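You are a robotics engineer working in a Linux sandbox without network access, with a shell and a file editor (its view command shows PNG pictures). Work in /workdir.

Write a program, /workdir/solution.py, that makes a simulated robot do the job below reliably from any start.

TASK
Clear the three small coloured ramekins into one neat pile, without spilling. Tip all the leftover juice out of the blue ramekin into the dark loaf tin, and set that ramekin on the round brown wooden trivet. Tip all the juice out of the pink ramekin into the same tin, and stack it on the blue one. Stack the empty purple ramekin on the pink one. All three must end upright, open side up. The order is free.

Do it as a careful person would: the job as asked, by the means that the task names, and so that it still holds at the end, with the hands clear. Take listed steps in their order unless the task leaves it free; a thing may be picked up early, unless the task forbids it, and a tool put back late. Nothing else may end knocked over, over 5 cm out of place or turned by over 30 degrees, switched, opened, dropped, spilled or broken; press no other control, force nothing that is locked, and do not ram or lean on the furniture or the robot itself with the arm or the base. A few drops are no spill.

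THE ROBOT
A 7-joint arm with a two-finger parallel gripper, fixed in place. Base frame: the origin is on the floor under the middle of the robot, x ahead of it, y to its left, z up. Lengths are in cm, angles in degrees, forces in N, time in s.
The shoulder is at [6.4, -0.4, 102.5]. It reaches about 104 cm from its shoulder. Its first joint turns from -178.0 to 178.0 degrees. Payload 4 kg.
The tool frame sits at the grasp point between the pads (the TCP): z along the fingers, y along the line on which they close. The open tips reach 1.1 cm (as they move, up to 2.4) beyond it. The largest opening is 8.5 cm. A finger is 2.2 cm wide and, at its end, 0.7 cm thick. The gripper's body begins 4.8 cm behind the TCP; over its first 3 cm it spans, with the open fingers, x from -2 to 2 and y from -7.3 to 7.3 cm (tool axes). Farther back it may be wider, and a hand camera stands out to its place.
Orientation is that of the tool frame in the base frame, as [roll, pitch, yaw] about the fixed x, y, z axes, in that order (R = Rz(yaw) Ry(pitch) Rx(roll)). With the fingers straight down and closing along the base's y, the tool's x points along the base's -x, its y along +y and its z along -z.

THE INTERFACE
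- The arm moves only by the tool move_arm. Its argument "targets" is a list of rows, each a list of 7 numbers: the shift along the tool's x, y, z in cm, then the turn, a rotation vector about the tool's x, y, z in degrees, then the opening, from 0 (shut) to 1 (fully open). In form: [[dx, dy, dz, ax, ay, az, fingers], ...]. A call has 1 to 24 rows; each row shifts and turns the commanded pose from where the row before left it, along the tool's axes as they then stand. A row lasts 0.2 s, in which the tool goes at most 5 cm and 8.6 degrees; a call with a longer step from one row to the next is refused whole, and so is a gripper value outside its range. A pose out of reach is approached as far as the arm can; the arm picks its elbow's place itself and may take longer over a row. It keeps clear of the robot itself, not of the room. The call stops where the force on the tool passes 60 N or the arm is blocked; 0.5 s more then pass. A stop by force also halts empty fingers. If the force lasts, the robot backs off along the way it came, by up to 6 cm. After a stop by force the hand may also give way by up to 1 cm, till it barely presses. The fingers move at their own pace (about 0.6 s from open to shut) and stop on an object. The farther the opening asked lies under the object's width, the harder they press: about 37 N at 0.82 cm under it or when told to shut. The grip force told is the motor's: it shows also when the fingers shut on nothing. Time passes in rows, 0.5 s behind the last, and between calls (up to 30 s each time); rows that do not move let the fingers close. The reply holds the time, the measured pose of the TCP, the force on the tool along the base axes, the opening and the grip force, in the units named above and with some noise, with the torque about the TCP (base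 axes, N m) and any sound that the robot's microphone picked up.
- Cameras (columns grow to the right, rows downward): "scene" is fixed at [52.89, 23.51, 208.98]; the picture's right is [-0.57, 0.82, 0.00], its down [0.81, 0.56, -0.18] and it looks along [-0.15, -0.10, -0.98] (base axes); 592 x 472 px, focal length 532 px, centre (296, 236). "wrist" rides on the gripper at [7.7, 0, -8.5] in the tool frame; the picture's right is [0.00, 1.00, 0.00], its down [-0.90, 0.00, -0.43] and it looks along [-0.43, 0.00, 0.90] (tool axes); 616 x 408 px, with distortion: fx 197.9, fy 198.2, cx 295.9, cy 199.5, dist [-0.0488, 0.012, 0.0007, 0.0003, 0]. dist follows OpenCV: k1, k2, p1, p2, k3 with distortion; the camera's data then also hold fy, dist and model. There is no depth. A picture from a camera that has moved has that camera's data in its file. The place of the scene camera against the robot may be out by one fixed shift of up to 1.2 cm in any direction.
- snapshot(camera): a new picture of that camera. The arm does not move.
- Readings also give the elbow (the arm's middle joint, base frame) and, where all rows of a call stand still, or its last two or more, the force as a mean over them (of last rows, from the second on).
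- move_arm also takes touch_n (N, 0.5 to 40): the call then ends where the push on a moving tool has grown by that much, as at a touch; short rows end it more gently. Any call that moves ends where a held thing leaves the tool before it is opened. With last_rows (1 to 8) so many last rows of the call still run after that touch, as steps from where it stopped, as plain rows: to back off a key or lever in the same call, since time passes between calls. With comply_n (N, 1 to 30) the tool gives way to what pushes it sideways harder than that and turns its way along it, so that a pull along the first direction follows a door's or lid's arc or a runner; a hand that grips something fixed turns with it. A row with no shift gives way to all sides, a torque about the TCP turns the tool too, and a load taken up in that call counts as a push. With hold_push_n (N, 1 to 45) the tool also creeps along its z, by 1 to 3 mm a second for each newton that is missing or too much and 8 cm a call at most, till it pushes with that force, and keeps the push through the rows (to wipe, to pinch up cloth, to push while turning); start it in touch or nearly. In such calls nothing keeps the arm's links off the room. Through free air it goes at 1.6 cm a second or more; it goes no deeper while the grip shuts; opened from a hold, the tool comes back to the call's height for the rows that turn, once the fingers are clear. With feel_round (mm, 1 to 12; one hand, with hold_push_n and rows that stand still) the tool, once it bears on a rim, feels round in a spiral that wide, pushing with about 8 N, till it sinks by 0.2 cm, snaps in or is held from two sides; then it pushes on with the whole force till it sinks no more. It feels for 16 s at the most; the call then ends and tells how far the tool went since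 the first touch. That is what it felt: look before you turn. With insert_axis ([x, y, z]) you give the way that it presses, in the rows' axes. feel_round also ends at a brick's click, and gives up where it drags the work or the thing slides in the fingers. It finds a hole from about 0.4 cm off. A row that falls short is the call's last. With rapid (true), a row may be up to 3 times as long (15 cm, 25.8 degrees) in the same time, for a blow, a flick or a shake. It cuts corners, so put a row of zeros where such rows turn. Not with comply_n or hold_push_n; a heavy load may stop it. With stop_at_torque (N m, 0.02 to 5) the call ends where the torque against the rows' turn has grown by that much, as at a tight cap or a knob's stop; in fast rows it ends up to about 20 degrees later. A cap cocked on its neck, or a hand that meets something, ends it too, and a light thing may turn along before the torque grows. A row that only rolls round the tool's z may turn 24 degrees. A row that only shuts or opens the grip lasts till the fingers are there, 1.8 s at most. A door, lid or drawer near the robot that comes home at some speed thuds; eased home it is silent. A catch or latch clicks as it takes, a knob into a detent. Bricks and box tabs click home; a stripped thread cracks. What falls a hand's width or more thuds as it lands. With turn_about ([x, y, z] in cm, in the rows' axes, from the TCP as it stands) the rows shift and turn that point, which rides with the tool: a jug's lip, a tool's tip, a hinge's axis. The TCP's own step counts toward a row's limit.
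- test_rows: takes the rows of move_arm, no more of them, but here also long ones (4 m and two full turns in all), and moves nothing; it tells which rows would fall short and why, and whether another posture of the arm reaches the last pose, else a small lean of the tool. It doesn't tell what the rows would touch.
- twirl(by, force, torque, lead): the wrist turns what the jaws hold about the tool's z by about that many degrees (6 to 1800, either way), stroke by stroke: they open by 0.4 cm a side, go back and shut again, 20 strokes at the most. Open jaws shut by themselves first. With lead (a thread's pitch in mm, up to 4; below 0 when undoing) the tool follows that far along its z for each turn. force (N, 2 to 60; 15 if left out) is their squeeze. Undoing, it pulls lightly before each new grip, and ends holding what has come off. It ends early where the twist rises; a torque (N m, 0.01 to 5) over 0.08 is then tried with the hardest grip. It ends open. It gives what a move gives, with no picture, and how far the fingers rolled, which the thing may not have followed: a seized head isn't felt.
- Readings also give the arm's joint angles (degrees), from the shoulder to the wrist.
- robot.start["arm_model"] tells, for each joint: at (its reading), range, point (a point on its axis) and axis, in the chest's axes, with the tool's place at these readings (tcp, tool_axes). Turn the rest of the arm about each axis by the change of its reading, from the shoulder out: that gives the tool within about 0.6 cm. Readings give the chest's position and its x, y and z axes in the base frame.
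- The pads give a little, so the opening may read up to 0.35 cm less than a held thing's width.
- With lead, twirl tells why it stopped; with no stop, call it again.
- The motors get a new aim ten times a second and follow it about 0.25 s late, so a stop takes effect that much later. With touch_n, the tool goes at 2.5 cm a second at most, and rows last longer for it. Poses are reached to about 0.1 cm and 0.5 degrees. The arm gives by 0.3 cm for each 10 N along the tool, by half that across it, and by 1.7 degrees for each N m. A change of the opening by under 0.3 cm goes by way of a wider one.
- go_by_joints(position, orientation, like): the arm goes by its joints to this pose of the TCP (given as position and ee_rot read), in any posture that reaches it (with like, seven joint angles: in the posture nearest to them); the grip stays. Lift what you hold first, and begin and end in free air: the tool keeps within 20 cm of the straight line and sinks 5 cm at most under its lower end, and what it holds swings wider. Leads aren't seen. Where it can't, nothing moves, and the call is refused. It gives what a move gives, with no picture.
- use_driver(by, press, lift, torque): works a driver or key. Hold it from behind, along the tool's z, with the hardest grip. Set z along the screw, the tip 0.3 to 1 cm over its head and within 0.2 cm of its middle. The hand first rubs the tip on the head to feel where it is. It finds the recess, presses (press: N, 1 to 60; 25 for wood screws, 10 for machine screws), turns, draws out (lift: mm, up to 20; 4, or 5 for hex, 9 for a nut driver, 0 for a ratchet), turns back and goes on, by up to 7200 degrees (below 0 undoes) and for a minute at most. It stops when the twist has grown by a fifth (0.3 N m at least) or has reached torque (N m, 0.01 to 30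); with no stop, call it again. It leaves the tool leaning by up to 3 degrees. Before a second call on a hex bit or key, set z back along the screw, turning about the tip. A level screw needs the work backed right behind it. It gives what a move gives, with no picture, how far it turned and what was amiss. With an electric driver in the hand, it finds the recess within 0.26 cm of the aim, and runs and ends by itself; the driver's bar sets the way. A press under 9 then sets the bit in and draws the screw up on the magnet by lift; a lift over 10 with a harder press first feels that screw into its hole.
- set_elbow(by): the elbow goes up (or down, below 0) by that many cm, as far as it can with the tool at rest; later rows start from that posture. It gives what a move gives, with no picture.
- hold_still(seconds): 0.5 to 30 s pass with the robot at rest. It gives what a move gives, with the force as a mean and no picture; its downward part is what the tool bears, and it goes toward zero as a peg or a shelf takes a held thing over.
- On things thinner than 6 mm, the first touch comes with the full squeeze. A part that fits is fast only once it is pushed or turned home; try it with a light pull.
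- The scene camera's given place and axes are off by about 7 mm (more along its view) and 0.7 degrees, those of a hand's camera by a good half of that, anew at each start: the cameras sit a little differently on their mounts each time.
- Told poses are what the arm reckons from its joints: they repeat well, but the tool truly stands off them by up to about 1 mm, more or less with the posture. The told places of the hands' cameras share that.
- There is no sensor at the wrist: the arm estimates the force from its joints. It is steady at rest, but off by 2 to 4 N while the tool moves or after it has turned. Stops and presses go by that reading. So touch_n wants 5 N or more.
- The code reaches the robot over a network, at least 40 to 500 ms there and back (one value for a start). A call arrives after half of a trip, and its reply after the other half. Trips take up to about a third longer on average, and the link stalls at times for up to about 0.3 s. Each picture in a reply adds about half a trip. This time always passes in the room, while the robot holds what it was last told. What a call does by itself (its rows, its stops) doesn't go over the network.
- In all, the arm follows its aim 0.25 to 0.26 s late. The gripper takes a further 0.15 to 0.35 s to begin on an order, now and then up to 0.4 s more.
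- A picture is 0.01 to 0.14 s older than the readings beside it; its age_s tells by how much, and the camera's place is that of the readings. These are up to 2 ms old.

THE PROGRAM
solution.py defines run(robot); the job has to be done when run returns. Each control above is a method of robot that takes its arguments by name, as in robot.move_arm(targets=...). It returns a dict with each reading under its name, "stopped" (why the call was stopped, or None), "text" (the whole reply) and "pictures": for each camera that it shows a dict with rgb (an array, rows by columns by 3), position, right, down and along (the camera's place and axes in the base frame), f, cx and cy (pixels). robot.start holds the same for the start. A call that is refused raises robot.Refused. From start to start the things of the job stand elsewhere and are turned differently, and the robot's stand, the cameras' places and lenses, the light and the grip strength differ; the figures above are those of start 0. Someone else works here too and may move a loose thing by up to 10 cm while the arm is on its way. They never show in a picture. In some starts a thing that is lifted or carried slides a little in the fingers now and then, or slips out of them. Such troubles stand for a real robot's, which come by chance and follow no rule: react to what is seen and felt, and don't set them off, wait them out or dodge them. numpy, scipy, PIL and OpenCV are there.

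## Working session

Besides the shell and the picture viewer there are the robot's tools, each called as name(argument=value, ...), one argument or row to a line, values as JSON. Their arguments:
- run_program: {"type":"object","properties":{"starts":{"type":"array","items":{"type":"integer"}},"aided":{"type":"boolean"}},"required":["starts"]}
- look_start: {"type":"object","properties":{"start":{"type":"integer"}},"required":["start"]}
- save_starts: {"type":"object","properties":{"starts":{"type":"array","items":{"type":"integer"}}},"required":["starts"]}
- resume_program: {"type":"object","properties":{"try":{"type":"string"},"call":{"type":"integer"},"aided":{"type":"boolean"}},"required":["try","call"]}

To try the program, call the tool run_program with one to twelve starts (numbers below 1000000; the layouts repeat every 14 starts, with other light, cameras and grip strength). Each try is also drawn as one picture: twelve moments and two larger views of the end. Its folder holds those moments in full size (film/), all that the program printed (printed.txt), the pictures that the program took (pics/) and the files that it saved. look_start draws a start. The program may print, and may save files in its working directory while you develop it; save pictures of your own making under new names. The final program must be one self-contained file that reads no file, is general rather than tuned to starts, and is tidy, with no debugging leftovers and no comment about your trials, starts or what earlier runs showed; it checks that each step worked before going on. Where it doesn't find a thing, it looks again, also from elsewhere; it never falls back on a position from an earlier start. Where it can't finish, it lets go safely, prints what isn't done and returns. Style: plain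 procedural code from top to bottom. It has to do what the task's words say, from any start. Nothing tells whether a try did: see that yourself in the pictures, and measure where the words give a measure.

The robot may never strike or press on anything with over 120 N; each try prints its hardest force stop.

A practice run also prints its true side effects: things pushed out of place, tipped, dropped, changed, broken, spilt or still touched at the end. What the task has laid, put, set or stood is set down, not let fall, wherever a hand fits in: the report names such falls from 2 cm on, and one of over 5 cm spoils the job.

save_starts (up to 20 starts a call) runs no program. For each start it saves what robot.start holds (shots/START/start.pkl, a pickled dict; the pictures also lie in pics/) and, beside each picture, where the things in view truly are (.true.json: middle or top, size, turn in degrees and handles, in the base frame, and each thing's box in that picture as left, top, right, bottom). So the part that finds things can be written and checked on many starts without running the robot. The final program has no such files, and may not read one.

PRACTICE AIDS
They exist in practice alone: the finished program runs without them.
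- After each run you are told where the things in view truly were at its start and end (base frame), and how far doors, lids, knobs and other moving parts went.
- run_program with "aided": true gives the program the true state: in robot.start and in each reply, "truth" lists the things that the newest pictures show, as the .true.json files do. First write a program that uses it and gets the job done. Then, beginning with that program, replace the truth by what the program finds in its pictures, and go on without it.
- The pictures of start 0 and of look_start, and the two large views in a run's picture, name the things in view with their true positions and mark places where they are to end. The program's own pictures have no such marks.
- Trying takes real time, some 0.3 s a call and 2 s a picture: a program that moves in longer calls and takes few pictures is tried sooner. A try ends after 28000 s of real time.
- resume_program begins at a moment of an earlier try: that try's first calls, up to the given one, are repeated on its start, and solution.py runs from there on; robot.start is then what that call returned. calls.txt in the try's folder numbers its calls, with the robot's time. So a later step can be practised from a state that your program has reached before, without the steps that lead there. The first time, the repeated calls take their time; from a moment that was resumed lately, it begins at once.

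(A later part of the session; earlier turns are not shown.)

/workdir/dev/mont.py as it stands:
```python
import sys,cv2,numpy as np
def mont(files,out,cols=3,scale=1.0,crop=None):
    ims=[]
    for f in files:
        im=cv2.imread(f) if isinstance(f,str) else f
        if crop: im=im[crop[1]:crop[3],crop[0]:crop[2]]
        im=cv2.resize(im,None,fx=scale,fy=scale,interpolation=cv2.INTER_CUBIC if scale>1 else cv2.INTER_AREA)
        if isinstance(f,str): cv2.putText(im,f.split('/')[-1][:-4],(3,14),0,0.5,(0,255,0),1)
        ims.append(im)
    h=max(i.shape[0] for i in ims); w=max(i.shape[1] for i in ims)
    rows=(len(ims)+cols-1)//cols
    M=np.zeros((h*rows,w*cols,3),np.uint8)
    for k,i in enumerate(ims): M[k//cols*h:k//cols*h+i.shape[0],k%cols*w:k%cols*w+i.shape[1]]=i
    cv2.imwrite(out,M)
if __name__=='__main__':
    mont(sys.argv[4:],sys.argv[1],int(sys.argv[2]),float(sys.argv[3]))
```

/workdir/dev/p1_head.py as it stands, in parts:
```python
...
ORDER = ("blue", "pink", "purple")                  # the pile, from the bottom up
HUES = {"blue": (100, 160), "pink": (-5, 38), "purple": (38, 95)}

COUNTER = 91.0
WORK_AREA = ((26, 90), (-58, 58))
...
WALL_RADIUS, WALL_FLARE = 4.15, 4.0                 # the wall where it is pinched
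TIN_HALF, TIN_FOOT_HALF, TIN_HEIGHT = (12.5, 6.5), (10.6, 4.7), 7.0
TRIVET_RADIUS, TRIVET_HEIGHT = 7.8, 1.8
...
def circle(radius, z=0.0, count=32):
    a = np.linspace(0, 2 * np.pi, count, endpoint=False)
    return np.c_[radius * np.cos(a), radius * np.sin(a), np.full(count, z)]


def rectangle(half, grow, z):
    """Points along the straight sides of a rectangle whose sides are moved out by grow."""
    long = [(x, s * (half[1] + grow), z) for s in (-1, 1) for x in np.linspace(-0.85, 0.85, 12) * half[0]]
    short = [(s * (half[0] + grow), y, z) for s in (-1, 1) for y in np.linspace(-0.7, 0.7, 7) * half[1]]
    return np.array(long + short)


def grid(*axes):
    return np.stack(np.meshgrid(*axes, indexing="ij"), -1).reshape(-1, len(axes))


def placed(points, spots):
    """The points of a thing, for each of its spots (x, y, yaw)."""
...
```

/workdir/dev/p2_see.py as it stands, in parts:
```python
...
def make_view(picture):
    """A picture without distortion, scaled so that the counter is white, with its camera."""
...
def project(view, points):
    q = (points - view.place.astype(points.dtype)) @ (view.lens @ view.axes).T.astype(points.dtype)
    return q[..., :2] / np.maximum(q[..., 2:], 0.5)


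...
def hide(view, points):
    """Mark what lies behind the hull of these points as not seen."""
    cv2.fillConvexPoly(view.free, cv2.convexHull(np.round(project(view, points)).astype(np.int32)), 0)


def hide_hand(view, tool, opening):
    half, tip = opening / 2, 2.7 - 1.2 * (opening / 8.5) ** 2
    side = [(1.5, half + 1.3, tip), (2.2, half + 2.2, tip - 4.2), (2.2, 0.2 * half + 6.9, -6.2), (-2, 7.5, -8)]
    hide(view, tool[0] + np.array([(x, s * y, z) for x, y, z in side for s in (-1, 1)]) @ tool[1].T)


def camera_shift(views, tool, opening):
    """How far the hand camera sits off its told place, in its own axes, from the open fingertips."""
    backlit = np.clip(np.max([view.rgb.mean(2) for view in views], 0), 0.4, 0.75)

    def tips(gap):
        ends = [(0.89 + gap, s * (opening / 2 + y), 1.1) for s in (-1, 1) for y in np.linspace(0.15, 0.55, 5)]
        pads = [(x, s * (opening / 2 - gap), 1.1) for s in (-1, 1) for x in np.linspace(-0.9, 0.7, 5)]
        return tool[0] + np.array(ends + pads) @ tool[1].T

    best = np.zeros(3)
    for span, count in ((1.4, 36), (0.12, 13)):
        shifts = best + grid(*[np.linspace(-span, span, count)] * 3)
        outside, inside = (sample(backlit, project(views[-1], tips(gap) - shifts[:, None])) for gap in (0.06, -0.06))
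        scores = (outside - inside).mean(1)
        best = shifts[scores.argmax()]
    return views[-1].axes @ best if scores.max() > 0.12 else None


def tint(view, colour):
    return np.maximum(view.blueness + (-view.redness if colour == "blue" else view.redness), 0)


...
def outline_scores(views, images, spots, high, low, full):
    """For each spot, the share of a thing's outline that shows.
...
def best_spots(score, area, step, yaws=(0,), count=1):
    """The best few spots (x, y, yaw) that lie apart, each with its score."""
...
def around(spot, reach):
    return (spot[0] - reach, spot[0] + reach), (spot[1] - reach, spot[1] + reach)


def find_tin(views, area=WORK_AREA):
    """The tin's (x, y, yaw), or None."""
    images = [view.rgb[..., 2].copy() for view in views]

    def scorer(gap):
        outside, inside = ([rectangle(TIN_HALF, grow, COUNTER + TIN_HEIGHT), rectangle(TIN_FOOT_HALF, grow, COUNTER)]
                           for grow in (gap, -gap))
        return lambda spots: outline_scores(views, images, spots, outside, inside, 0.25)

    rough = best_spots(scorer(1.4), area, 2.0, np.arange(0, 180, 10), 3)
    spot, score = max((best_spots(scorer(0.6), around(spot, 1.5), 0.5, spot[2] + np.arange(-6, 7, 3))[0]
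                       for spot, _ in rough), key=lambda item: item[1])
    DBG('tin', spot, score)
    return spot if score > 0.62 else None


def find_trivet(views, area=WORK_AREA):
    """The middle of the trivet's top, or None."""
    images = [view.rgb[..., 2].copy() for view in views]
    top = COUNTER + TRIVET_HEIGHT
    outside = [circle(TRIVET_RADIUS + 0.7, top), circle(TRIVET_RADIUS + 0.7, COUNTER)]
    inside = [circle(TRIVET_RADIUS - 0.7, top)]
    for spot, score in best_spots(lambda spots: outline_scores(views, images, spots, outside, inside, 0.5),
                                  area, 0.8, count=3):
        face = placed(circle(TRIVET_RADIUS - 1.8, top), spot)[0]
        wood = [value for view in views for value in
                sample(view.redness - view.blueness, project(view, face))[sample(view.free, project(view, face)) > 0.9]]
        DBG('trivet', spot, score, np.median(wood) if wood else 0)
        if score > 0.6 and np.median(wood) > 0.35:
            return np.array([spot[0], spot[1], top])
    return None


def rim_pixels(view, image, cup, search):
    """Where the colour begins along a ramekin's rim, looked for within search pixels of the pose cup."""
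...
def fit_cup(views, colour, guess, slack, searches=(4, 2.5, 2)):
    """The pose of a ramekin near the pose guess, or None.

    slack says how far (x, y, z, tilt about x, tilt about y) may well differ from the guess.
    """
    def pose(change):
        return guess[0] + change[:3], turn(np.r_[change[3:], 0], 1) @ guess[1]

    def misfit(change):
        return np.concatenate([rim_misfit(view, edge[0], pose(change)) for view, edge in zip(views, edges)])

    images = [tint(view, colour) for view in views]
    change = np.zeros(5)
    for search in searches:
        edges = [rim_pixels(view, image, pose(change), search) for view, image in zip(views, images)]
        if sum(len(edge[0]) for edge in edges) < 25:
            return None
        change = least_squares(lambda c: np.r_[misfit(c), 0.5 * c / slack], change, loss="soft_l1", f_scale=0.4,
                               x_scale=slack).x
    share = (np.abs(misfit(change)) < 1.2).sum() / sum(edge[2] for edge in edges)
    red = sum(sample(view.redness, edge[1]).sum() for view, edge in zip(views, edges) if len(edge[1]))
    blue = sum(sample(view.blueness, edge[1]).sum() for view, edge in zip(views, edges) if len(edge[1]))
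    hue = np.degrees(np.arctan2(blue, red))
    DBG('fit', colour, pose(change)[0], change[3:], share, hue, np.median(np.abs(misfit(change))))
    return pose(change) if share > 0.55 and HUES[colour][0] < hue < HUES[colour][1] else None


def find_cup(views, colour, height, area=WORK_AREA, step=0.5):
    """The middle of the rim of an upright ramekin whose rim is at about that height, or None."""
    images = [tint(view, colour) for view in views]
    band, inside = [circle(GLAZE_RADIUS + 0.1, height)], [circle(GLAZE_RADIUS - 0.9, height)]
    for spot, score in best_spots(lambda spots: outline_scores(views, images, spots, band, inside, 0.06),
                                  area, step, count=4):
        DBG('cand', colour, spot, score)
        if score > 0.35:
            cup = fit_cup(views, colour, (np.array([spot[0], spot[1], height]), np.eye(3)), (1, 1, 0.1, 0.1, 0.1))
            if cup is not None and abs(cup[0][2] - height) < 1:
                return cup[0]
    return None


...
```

View /workdir/pics/z.png

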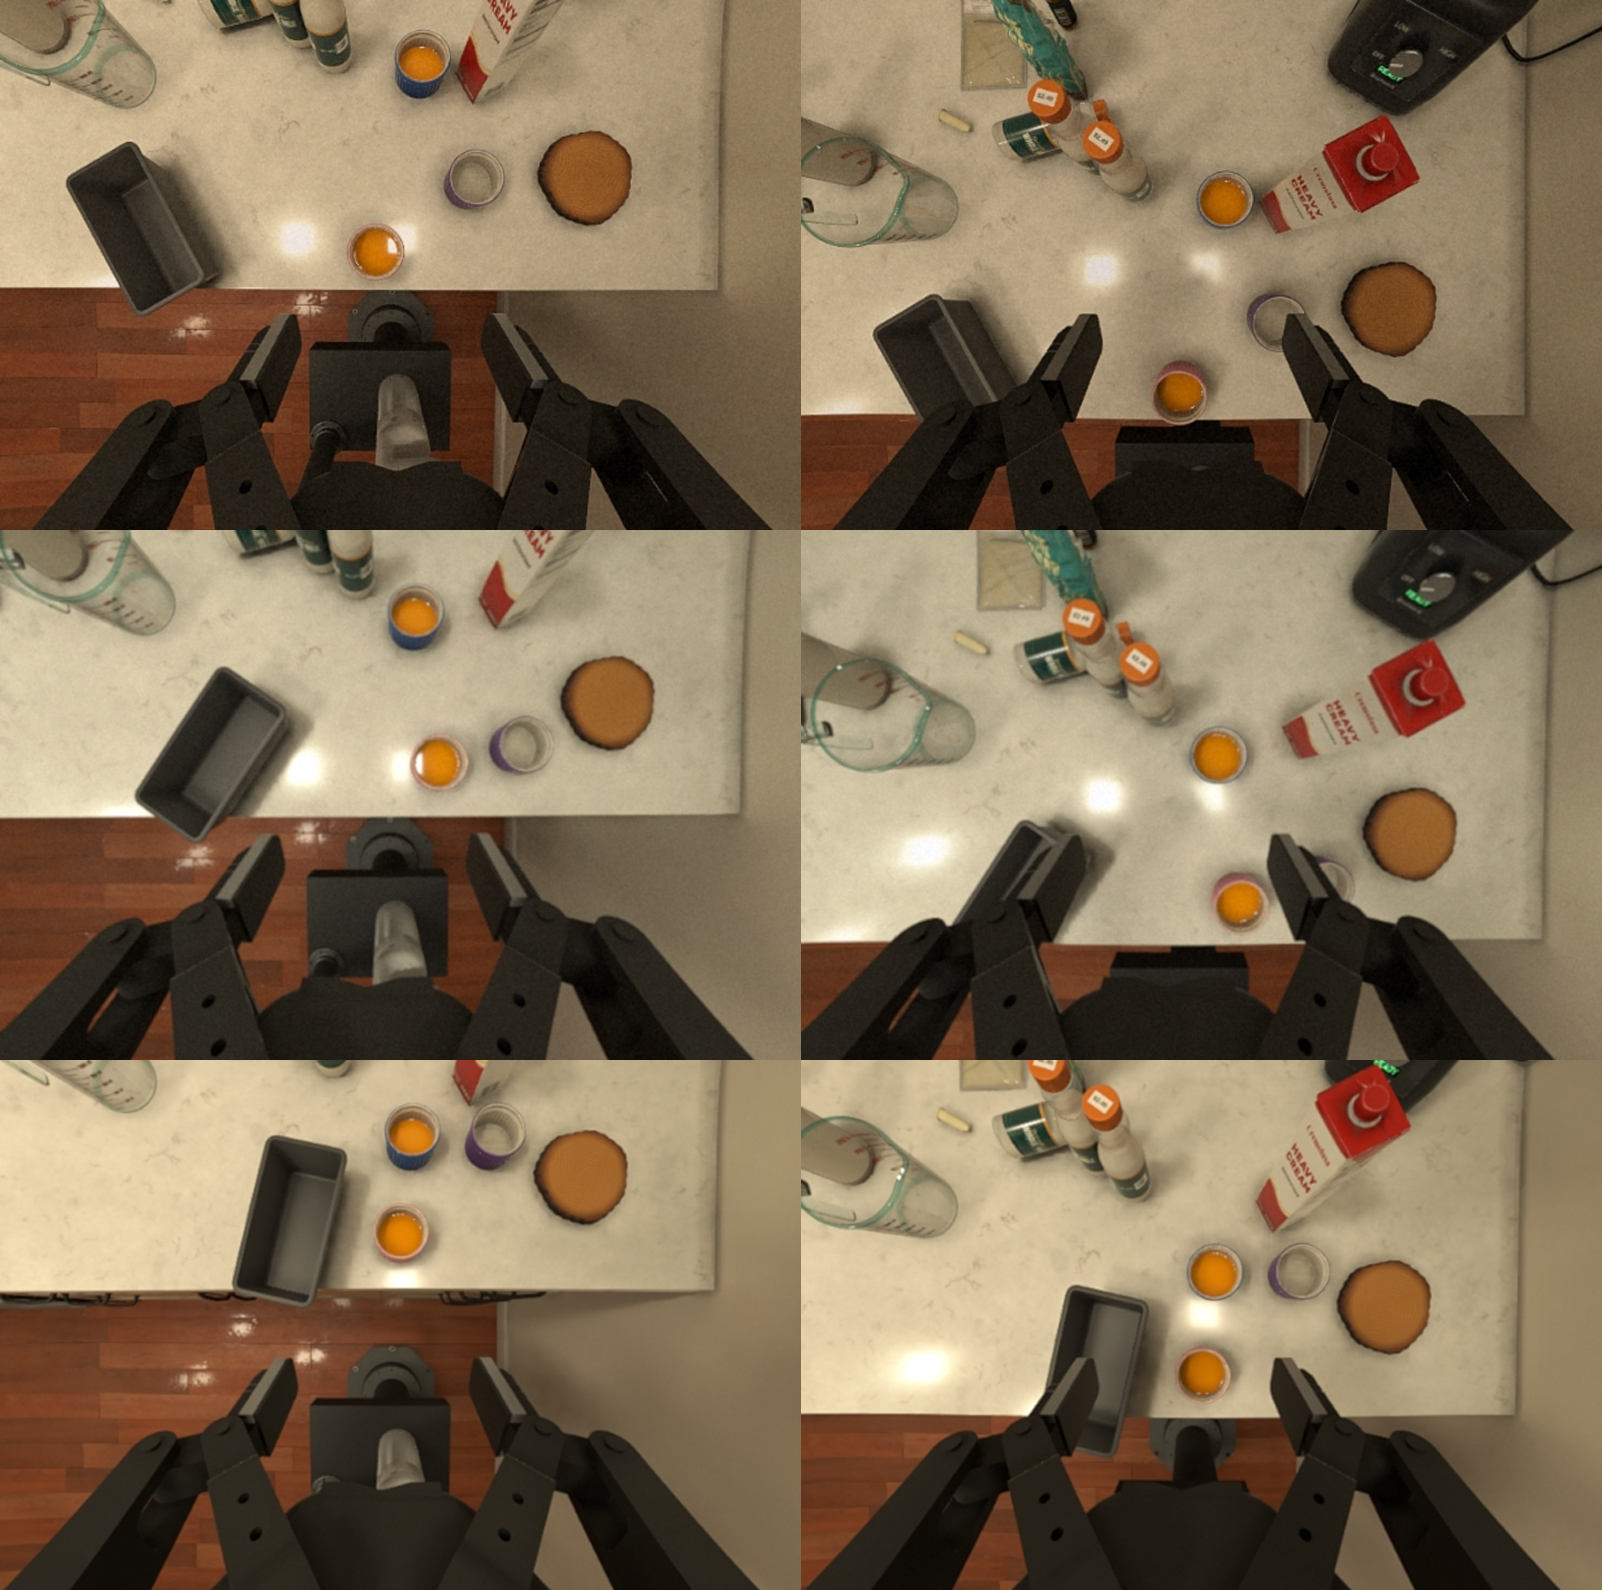

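```bash
cd /workdir/dev; cat > t2.py <<'E'
import pickle,json,time,sys
import numpy as np
np.set_printoptions(precision=2,suppress=True,linewidth=200)
exec(open('p1_head.py').read()+open('p2_see.py').read())
from base import pose
from mont import mont
ims=[]
for s,idx in ((14,(0,2,3)),(16,(0,2,3)),(18,(0,2,3)),(19,(0,1,3))):
    L=pickle.load(open(f'../runs/005_start{s}/log.pkl','rb'))
    th=json.load(open(f'../shots/{s%14}/pics/000_scene.true.json'))['things']
    tin=[t for t in th if t['name']=='loaf tin'][0]
    V=[make_view(l[2]['pictures']['wrist']) for l in L]
    sh=camera_shift(V[:6],pose(L[5][3]),8.52)
    for v in V: v.place=v.place+sh@v.axes
    spot=[*tin['centre'][:2],tin['yaw']]
    for i in idx:
        v=V[i]; K=3
        im=cv2.resize(np.clip(v.rgb[:,:,::-1]**0.7*200,0,255).astype(np.uint8),None,fx=K,fy=K,interpolation=cv2.INTER_CUBIC)
        for half,z,col in (((12.5,6.5),98,(0,255,0)),((11.5,5.5),91,(0,0,255))):
            P=project(v,placed(np.array([(a*half[0],b*half[1],z) for a,b in ((1,1),(1,-1),(-1,-1),(-1,1))]),spot)[0])
            cv2.polylines(im,[np.int32((P+0.5)*K-0.5)],True,col,1)
        c=np.int32(P.mean(0)*K); im=cv2.copyMakeBorder(im,300,300,300,300,0)
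        ims.append(im[c[1]+50:c[1]+550,c[0]+30:c[0]+530])
mont(ims,'../pics/z.png',4,1)
E
python3 t2.py
```

```text
(no output)
```

View /workdir/pics/z.png

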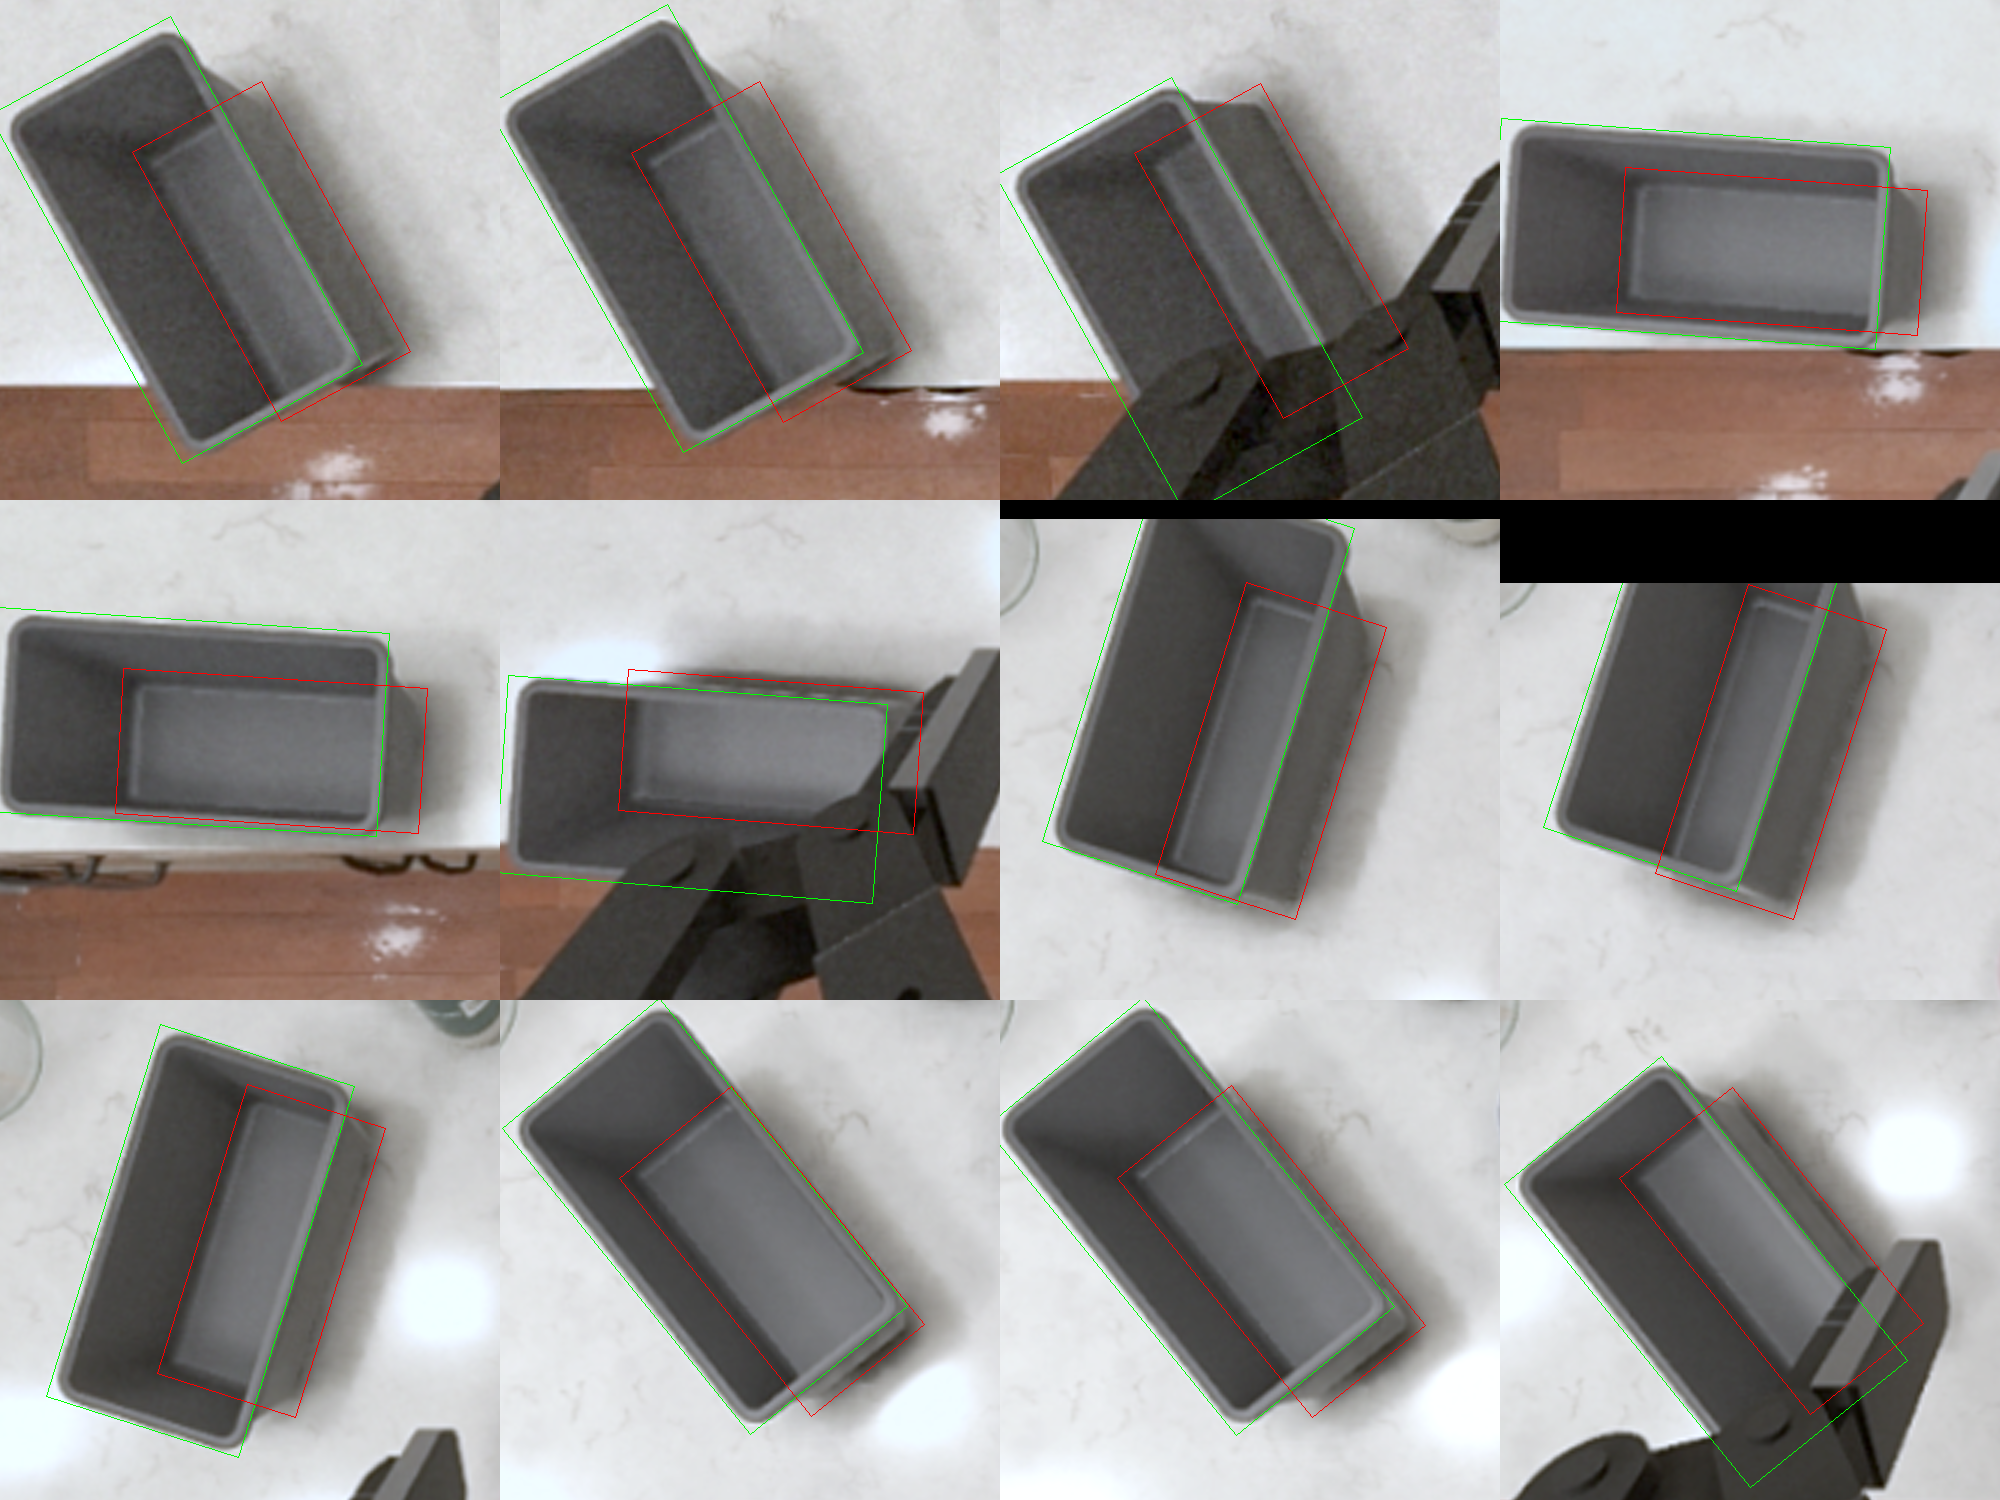

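```bash
cd /workdir/dev; python3 - <<'E'
import re
h=open('p1_head.py').read()
h=h.replace("TIN_HALF, TIN_FOOT_HALF, TIN_HEIGHT = (12.5, 6.5), (10.6, 4.7), 7.0","TIN_HALF, TIN_FOOT_HALF, TIN_HEIGHT = (12.4, 6.4), (11.4, 5.6), 7.0")
h=h.replace('HUES = {"blue": (100, 160), "pink": (-5, 38), "purple": (38, 95)}','HUES = {"blue": (88, 165), "pink": (-15, 32), "purple": (32, 85)}')
open('p1_head.py','w').write(h)
t=open('p2_see.py').read()
a=t.index("def hide_hand"); b=t.index("def camera_shift")
t=t[:a]+'''def hide_hand(view, tool, opening):
    half, tip = opening / 2, 2.6 - 1.3 * (opening / 8.5) ** 2
    for side in (-1, 1):
        pad = grid([-1.3, 1.3], [half - 0.2, half + 1.0], [tip, tip - 3.9])
        links = np.r_[grid([-2, 2], [half - 0.3, half + 2.2], [tip - 4.1]),
                      grid([-2, 2.1], [0, 0.2 * half + 6.5], [-6.2, -7.5])]
        for part in (pad, links):
            hide(view, tool[0] + part * (1, side, 1) @ tool[1].T)


'''+t[b:]
a=t.index("def find_tin"); b=t.index("def find_trivet")
t=t[:a]+'''def find_tin(views, area=WORK_AREA):
    """The tin's (x, y, yaw), or None."""
    images = [np.minimum(view.rgb[..., 0], 3 * view.rgb[..., 2]) for view in views]   # juice counts as dark

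    def scorer(gap):
        outside, inside = ([rectangle(TIN_HALF, grow, COUNTER + TIN_HEIGHT), rectangle(TIN_FOOT_HALF, grow, COUNTER)]
                           for grow in (gap, -gap))
        return lambda spots: outline_scores(views, images, spots, outside, inside, 0.22 + 0.12 * gap)

    rough = best_spots(scorer(2.0), area, 2.0, np.arange(0, 180, 10), 4)
    spot, score = max((best_spots(scorer(0.7), around(spot, 2), 0.5, spot[2] + np.arange(-9, 10, 3))[0]
                       for spot, _ in rough), key=lambda item: item[1])
    DBG('tin', spot, score, np.array([r[1] for r in rough]))
    return spot if score > 0.62 else None


'''+t[b:]
t=t.replace('''        change = least_squares(lambda c: np.r_[misfit(c), 0.5 * c / slack], change, loss="soft_l1", f_scale=0.4,
                               x_scale=slack).x
''','''        change = least_squares(lambda c: np.r_[0.3 * np.arcsinh(misfit(c) / 0.3), c / slack], change, x_scale=slack).x
''')
t=t.replace("(1, 1, 0.1, 0.1, 0.1))","(2, 2, 0.05, 0.2, 0.2))")
open('p2_see.py','w').write(t)
E
python3 tp.py
cat > t3.py <<'E'
import pickle,json,time,sys
import numpy as np
np.set_printoptions(precision=2,suppress=True,linewidth=200)
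exec(open('p1_head.py').read()+open('p2_see.py').read())
from base import pose
from mont import mont
def DBG(*a): pass
L=pickle.load(open('../runs/004_start5/log.pkl','rb'))
ims=[]
print([l[0] for l in L])
for l in L:
    if l[1]=='wrist' and l[0] in('survey','pre','pre2','open','lifted','overtin','above','placed','pour110','pour0') and len(ims)<12:
        v=make_view(l[2]['pictures']['wrist']); hide_hand(v,pose(l[3]),l[3]['opening'])
        im=np.clip(v.rgb[:,:,::-1]**0.7*200,0,255).astype(np.uint8).copy()
        cv2.drawContours(im,cv2.findContours((v.free<0.5).astype(np.uint8),cv2.RETR_LIST,cv2.CHAIN_APPROX_NONE)[0],-1,(0,255,0))
        cv2.putText(im,l[0],(5,15),0,0.6,(255,0,0),1)
        ims.append(im)
mont(ims,'../pics/z2.png',3,1)
E
python3 t3.py
```

```text
14 [-0.36 -0.38  0.24] tin [ 0.38 -0.95  0.  ] trivet [ 0. -0.  0.]
    blue [-0.15  0.03 -0.  ]    pink [-0.03 -0.15 -0.04]    purple [ 0.07 -0.13  0.  ]  hover [-0.01 -0.03 -0.02]
   times [2.38 0.38 2.5  4.35]
      tin [43.38 40.75 29.  ] 0.79 [0.93 0.86 0.63 0.63]
      trivet [ 53. -32.   0.] 0.96 0.7
      cand blue [71.   -2.62  0.  ] 0.63
      fit blue [70.85 -2.67 95.6 ] [-0.   -0.08] 0.6 108.92 0.3
      cand pink [39.75  4.5   0.  ] 0.98
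      fit pink [39.57  4.55 95.56] [0.01 0.01] 1.0 3.21 0.25
      cand purple [39.75  4.5   0.  ] 0.98
      fit purple [39.57  4.55 95.56] [0.01 0.01] 1.0 3.21 0.25
      cand purple [ 51.5  -11.12   0.  ] 0.89
      fit purple [ 51.47 -11.33  95.6 ] [ 0.08 -0.02] 0.98 51.15 0.24
      cand pink [39.48  4.7   0.  ] 1.0
      fit pink [39.59  4.67 95.58] [ 0.01 -0.02] 1.0 9.57 0.18
15 [-0.2   0.43  0.7 ] tin [-0.75 -0.38  1.  ] trivet [0.4 0.4 0. ]
    blue [-0.05  0.47  0.  ]    pink [ 0.05  0.1  -0.03]    purple [0.31 0.18 0.01]  hover [ 0.07  0.02 -0.03]
   times [2.33 0.36 3.06 4.96]
16 [-0.22 -0.08 -0.24] tin [ 0.45 -1.08  0.  ] trivet [ 0. -0.  0.]
    blue None    pink [ 0.01 -0.13 -0.07]    purple [ 0.05 -0.06 -0.  ]  hover [-0.03  0.   -0.03]
   times [2.17 0.36 2.56 4.28]
17 [0.38 0.28 0.3 ] tin [-0.33 -0.65  0.  ] trivet [0.2 0.4 0. ]
    blue None    pink [ 0.07  0.08 -0.07]    purple [ 0.16  0.11 -0.  ]  hover [-0.06  0.1  -0.03]
   times [2.44 0.47 3.33 4.54]
      tin [ 42.88  28.25 145.  ] 0.82 [0.94 0.93 0.6  0.59]
      trivet [ 53.2 -36.6   0. ] 0.97 0.68
      cand blue [66.25 -2.38  0.  ] 0.57
      fit blue [66.06 -2.3  95.66] [ 0.05 -0.  ] 0.55 108.59 0.42
      cand blue [ 45.12 -19.38   0.  ] 0.34
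      cand blue [88.25 21.88  0.  ] 0.26
      cand blue [78.75 25.25  0.  ] 0.25
      cand pink [42.25 -6.12  0.  ] 0.88
      fit pink [42.17 -6.12 95.53] [ 0.08 -0.07] 0.95 3.69 0.34
      cand purple [42.25 -6.12  0.  ] 0.88
      fit purple [42.17 -6.12 95.53] [ 0.08 -0.07] 0.95 3.69 0.34
      cand purple [ 45.   -19.75   0.  ] 0.76
      fit purple [ 45.06 -19.89  95.6 ] [ 0.02 -0.  ] 0.96 56.29 0.28
      cand pink [42.04 -5.95  0.  ] 0.97
      fit pink [42.04 -6.1  95.57] [ 0.01 -0.01] 1.0 9.62 0.18
18 [-0.16 -0.24 -0.34] tin [-0.75 -0.58  0.  ] trivet [ 0. -0.  0.]
    blue [-0.04  0.11  0.06]    pink [ 0.04  0.01 -0.  ]    purple [0.12 0.03 0.05]  hover [ 0.    0.04 -0.01]
   times [2.26 0.38 2.88 5.69]
19 [-0.62  0.1   0.1 ] tin [ 0.   -1.07 -1.  ] trivet [-0.2 -0.   0. ]
    blue [-0.11 -0.12  0.07]    pink [ 0.04 -0.02 -0.07]    purple [ 0.03 -0.05  0.01]  hover [ 0.03 -0.07 -0.02]
   times [2.36 0.41 2.65 5.57]
20 [ 0.2   0.3  -0.42] tin [ 0.3  -0.75  0.  ] trivet [ 0.4 -0.   0. ]
    blue None    pink [ 0.36 -0.02 -0.02]    purple [ 0.42 -0.08  0.09]  hover [ 0.09 -0.1  -0.03]
   times [2.24 0.37 3.06 4.16]
['survey', 'pre', 'pre2', 'open', 'gripped', 'lifted', 'overtin', 'pour20', 'pour40', 'pour60', 'pour75', 'pour85', 'pour92', 'pour100', 'pour100', 'pour110', 'pour110', 'pour0', 'above', 'touch', 'placed', 'pre', 'pre2', 'open', 'gripped', 'lifted', 'overtin', 'pour100', 'pour100', 'pour0', 'above', 'touch', 'placed', 'pre', 'pre2', 'open', 'gripped', 'lifted', 'above', 'touch', 'placed', 'side', 'hand1', 'hand2']
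```

View /workdir/pics/z2.png

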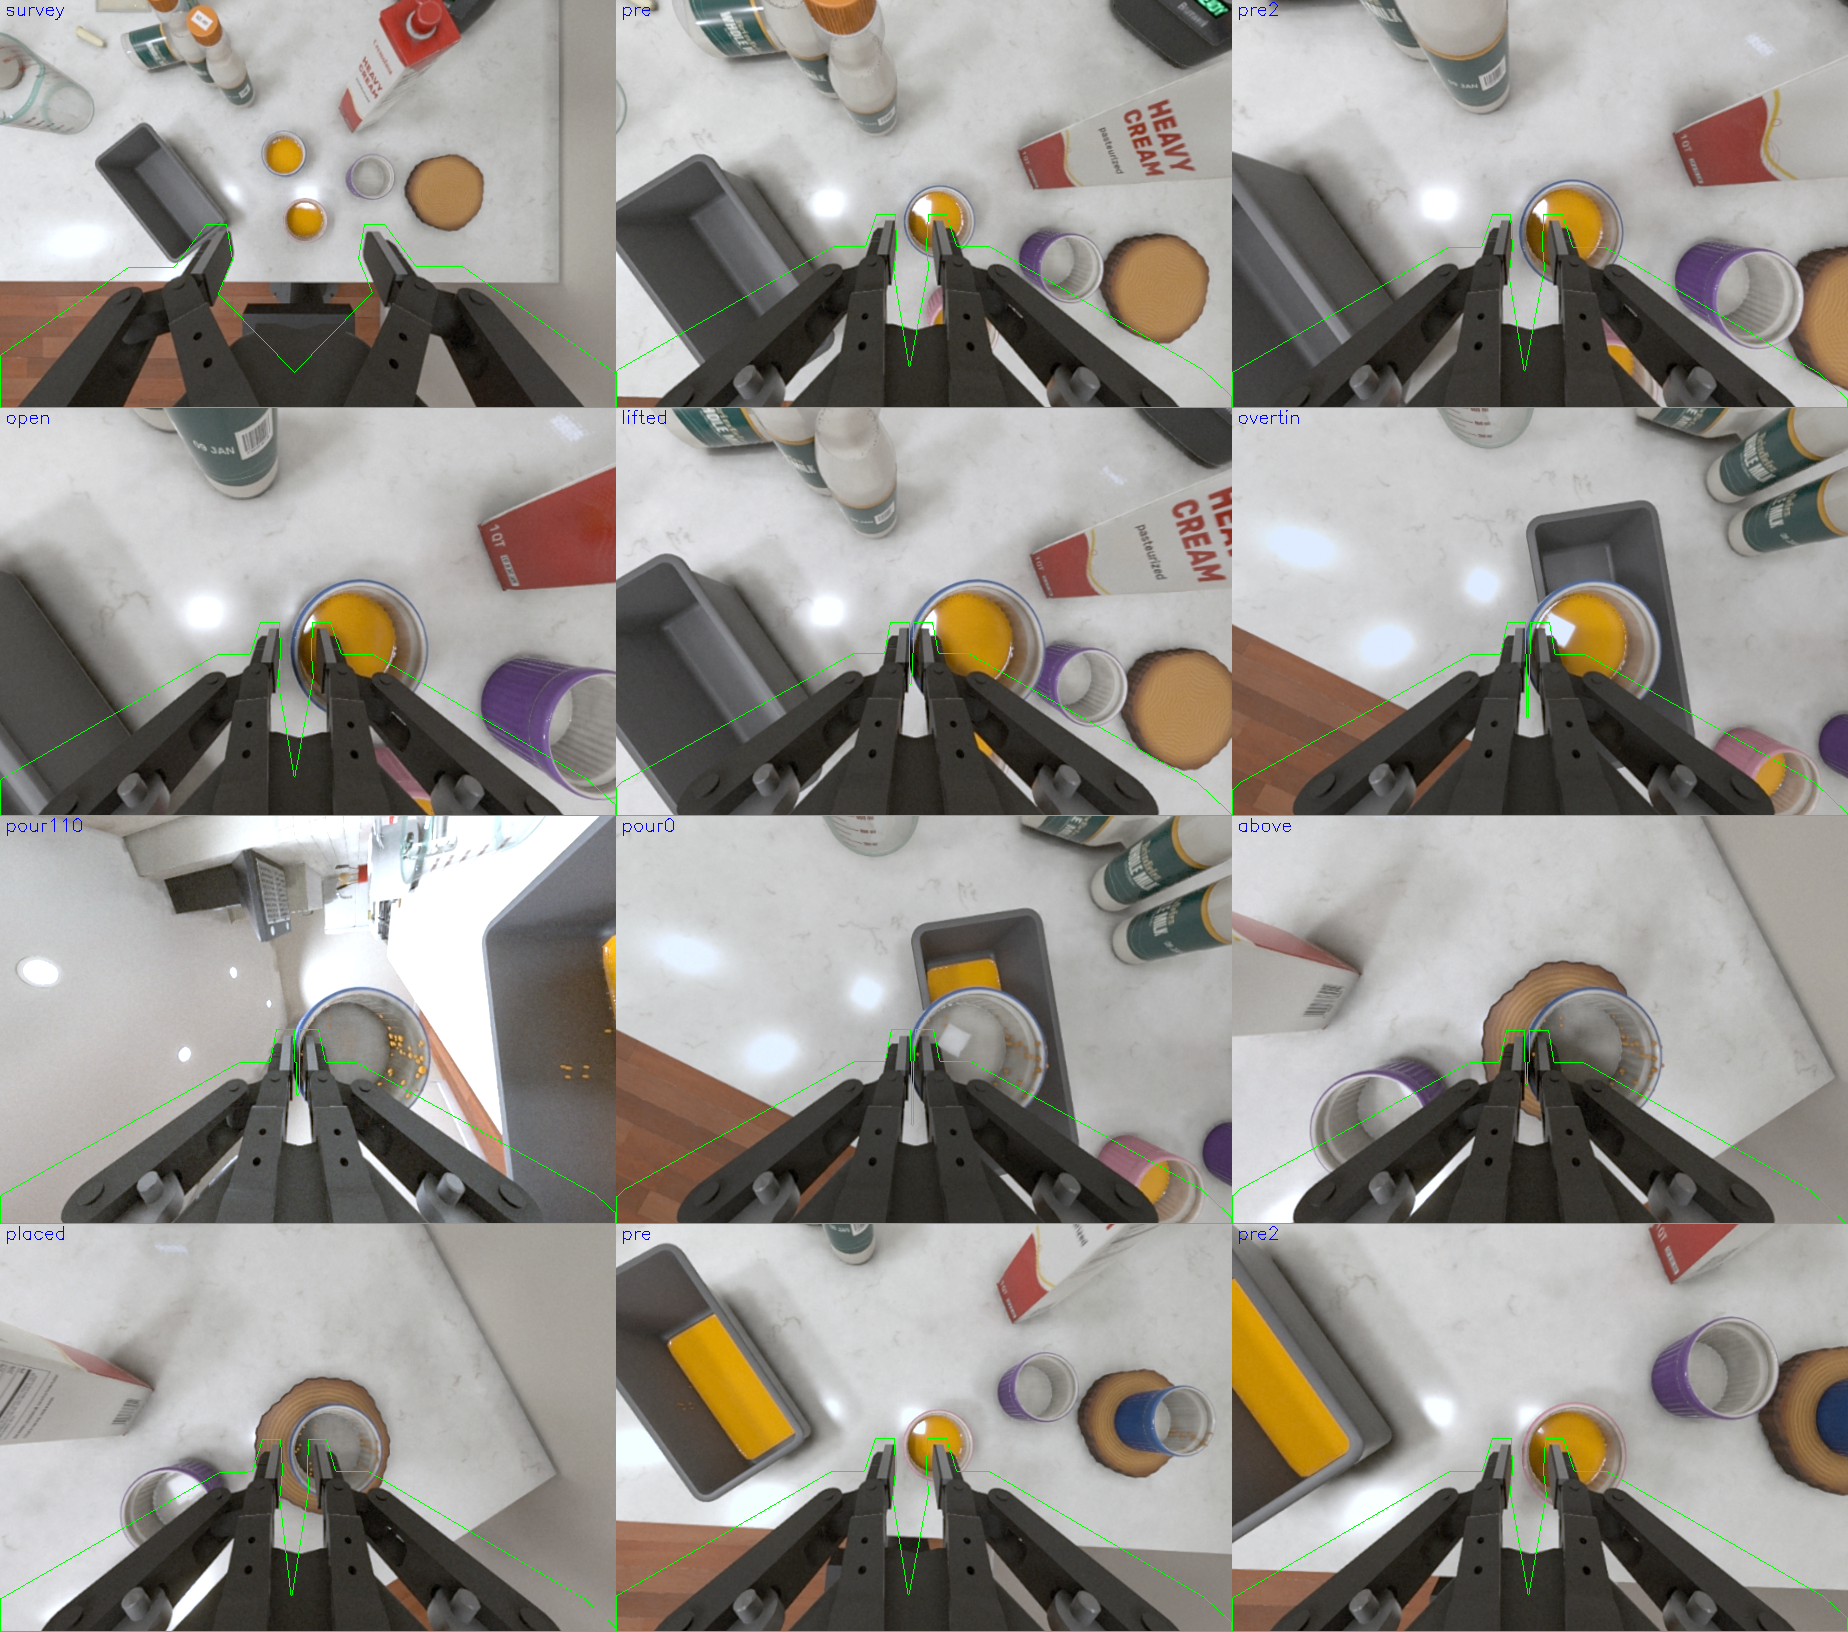

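```bash
cd /workdir/dev; cat > t4.py <<'E'
import pickle,json,time,sys
import numpy as np
np.set_printoptions(precision=2,suppress=True,linewidth=200)
exec(open('p1_head.py').read()+open('p2_see.py').read())
from base import pose
from mont import mont
ims=[]
for s in (14,16,17,20):
    L=pickle.load(open(f'../runs/005_start{s}/log.pkl','rb'))
    th=json.load(open(f'../shots/{s%14}/pics/000_scene.true.json'))['things']
    c=[t['centre'] for t in th if t['name']=='ramekin'][0]; c=np.array([c[0],c[1],95.6])
    V=[make_view(l[2]['pictures']['wrist']) for l in L]
    sh=camera_shift(V[:6],pose(L[5][3]),8.52)
    for v in V: v.place=v.place+sh@v.axes
    for i in (0,3):
        v=V[i]; u=np.int32(project(v,c)); K=5; sl=np.s_[u[1]-32:u[1]+32,u[0]-32:u[0]+32]
        raw=v.blueness-v.redness
        for im in (np.clip(v.rgb[:,:,::-1]**0.7*200,0,255), np.dstack([np.clip(raw*600+128,0,255)]*3), np.dstack([np.clip(-v.redness*1500+128,0,255)]*3)):
            im=cv2.resize(im.astype(np.uint8)[sl],None,fx=K,fy=K,interpolation=cv2.INTER_NEAREST)
            e=rim_pixels(v,tint(v,'blue'),(c,np.eye(3)),2)[0]
            if len(ims)%3==0:
                for p in e: cv2.circle(im,tuple(np.int32((p-u+32.5)*K)),1,(0,255,0))
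            ims.append(im)
mont(ims,'../pics/z.png',6,1)
E
python3 t4.py
```

```text
(no output)
```

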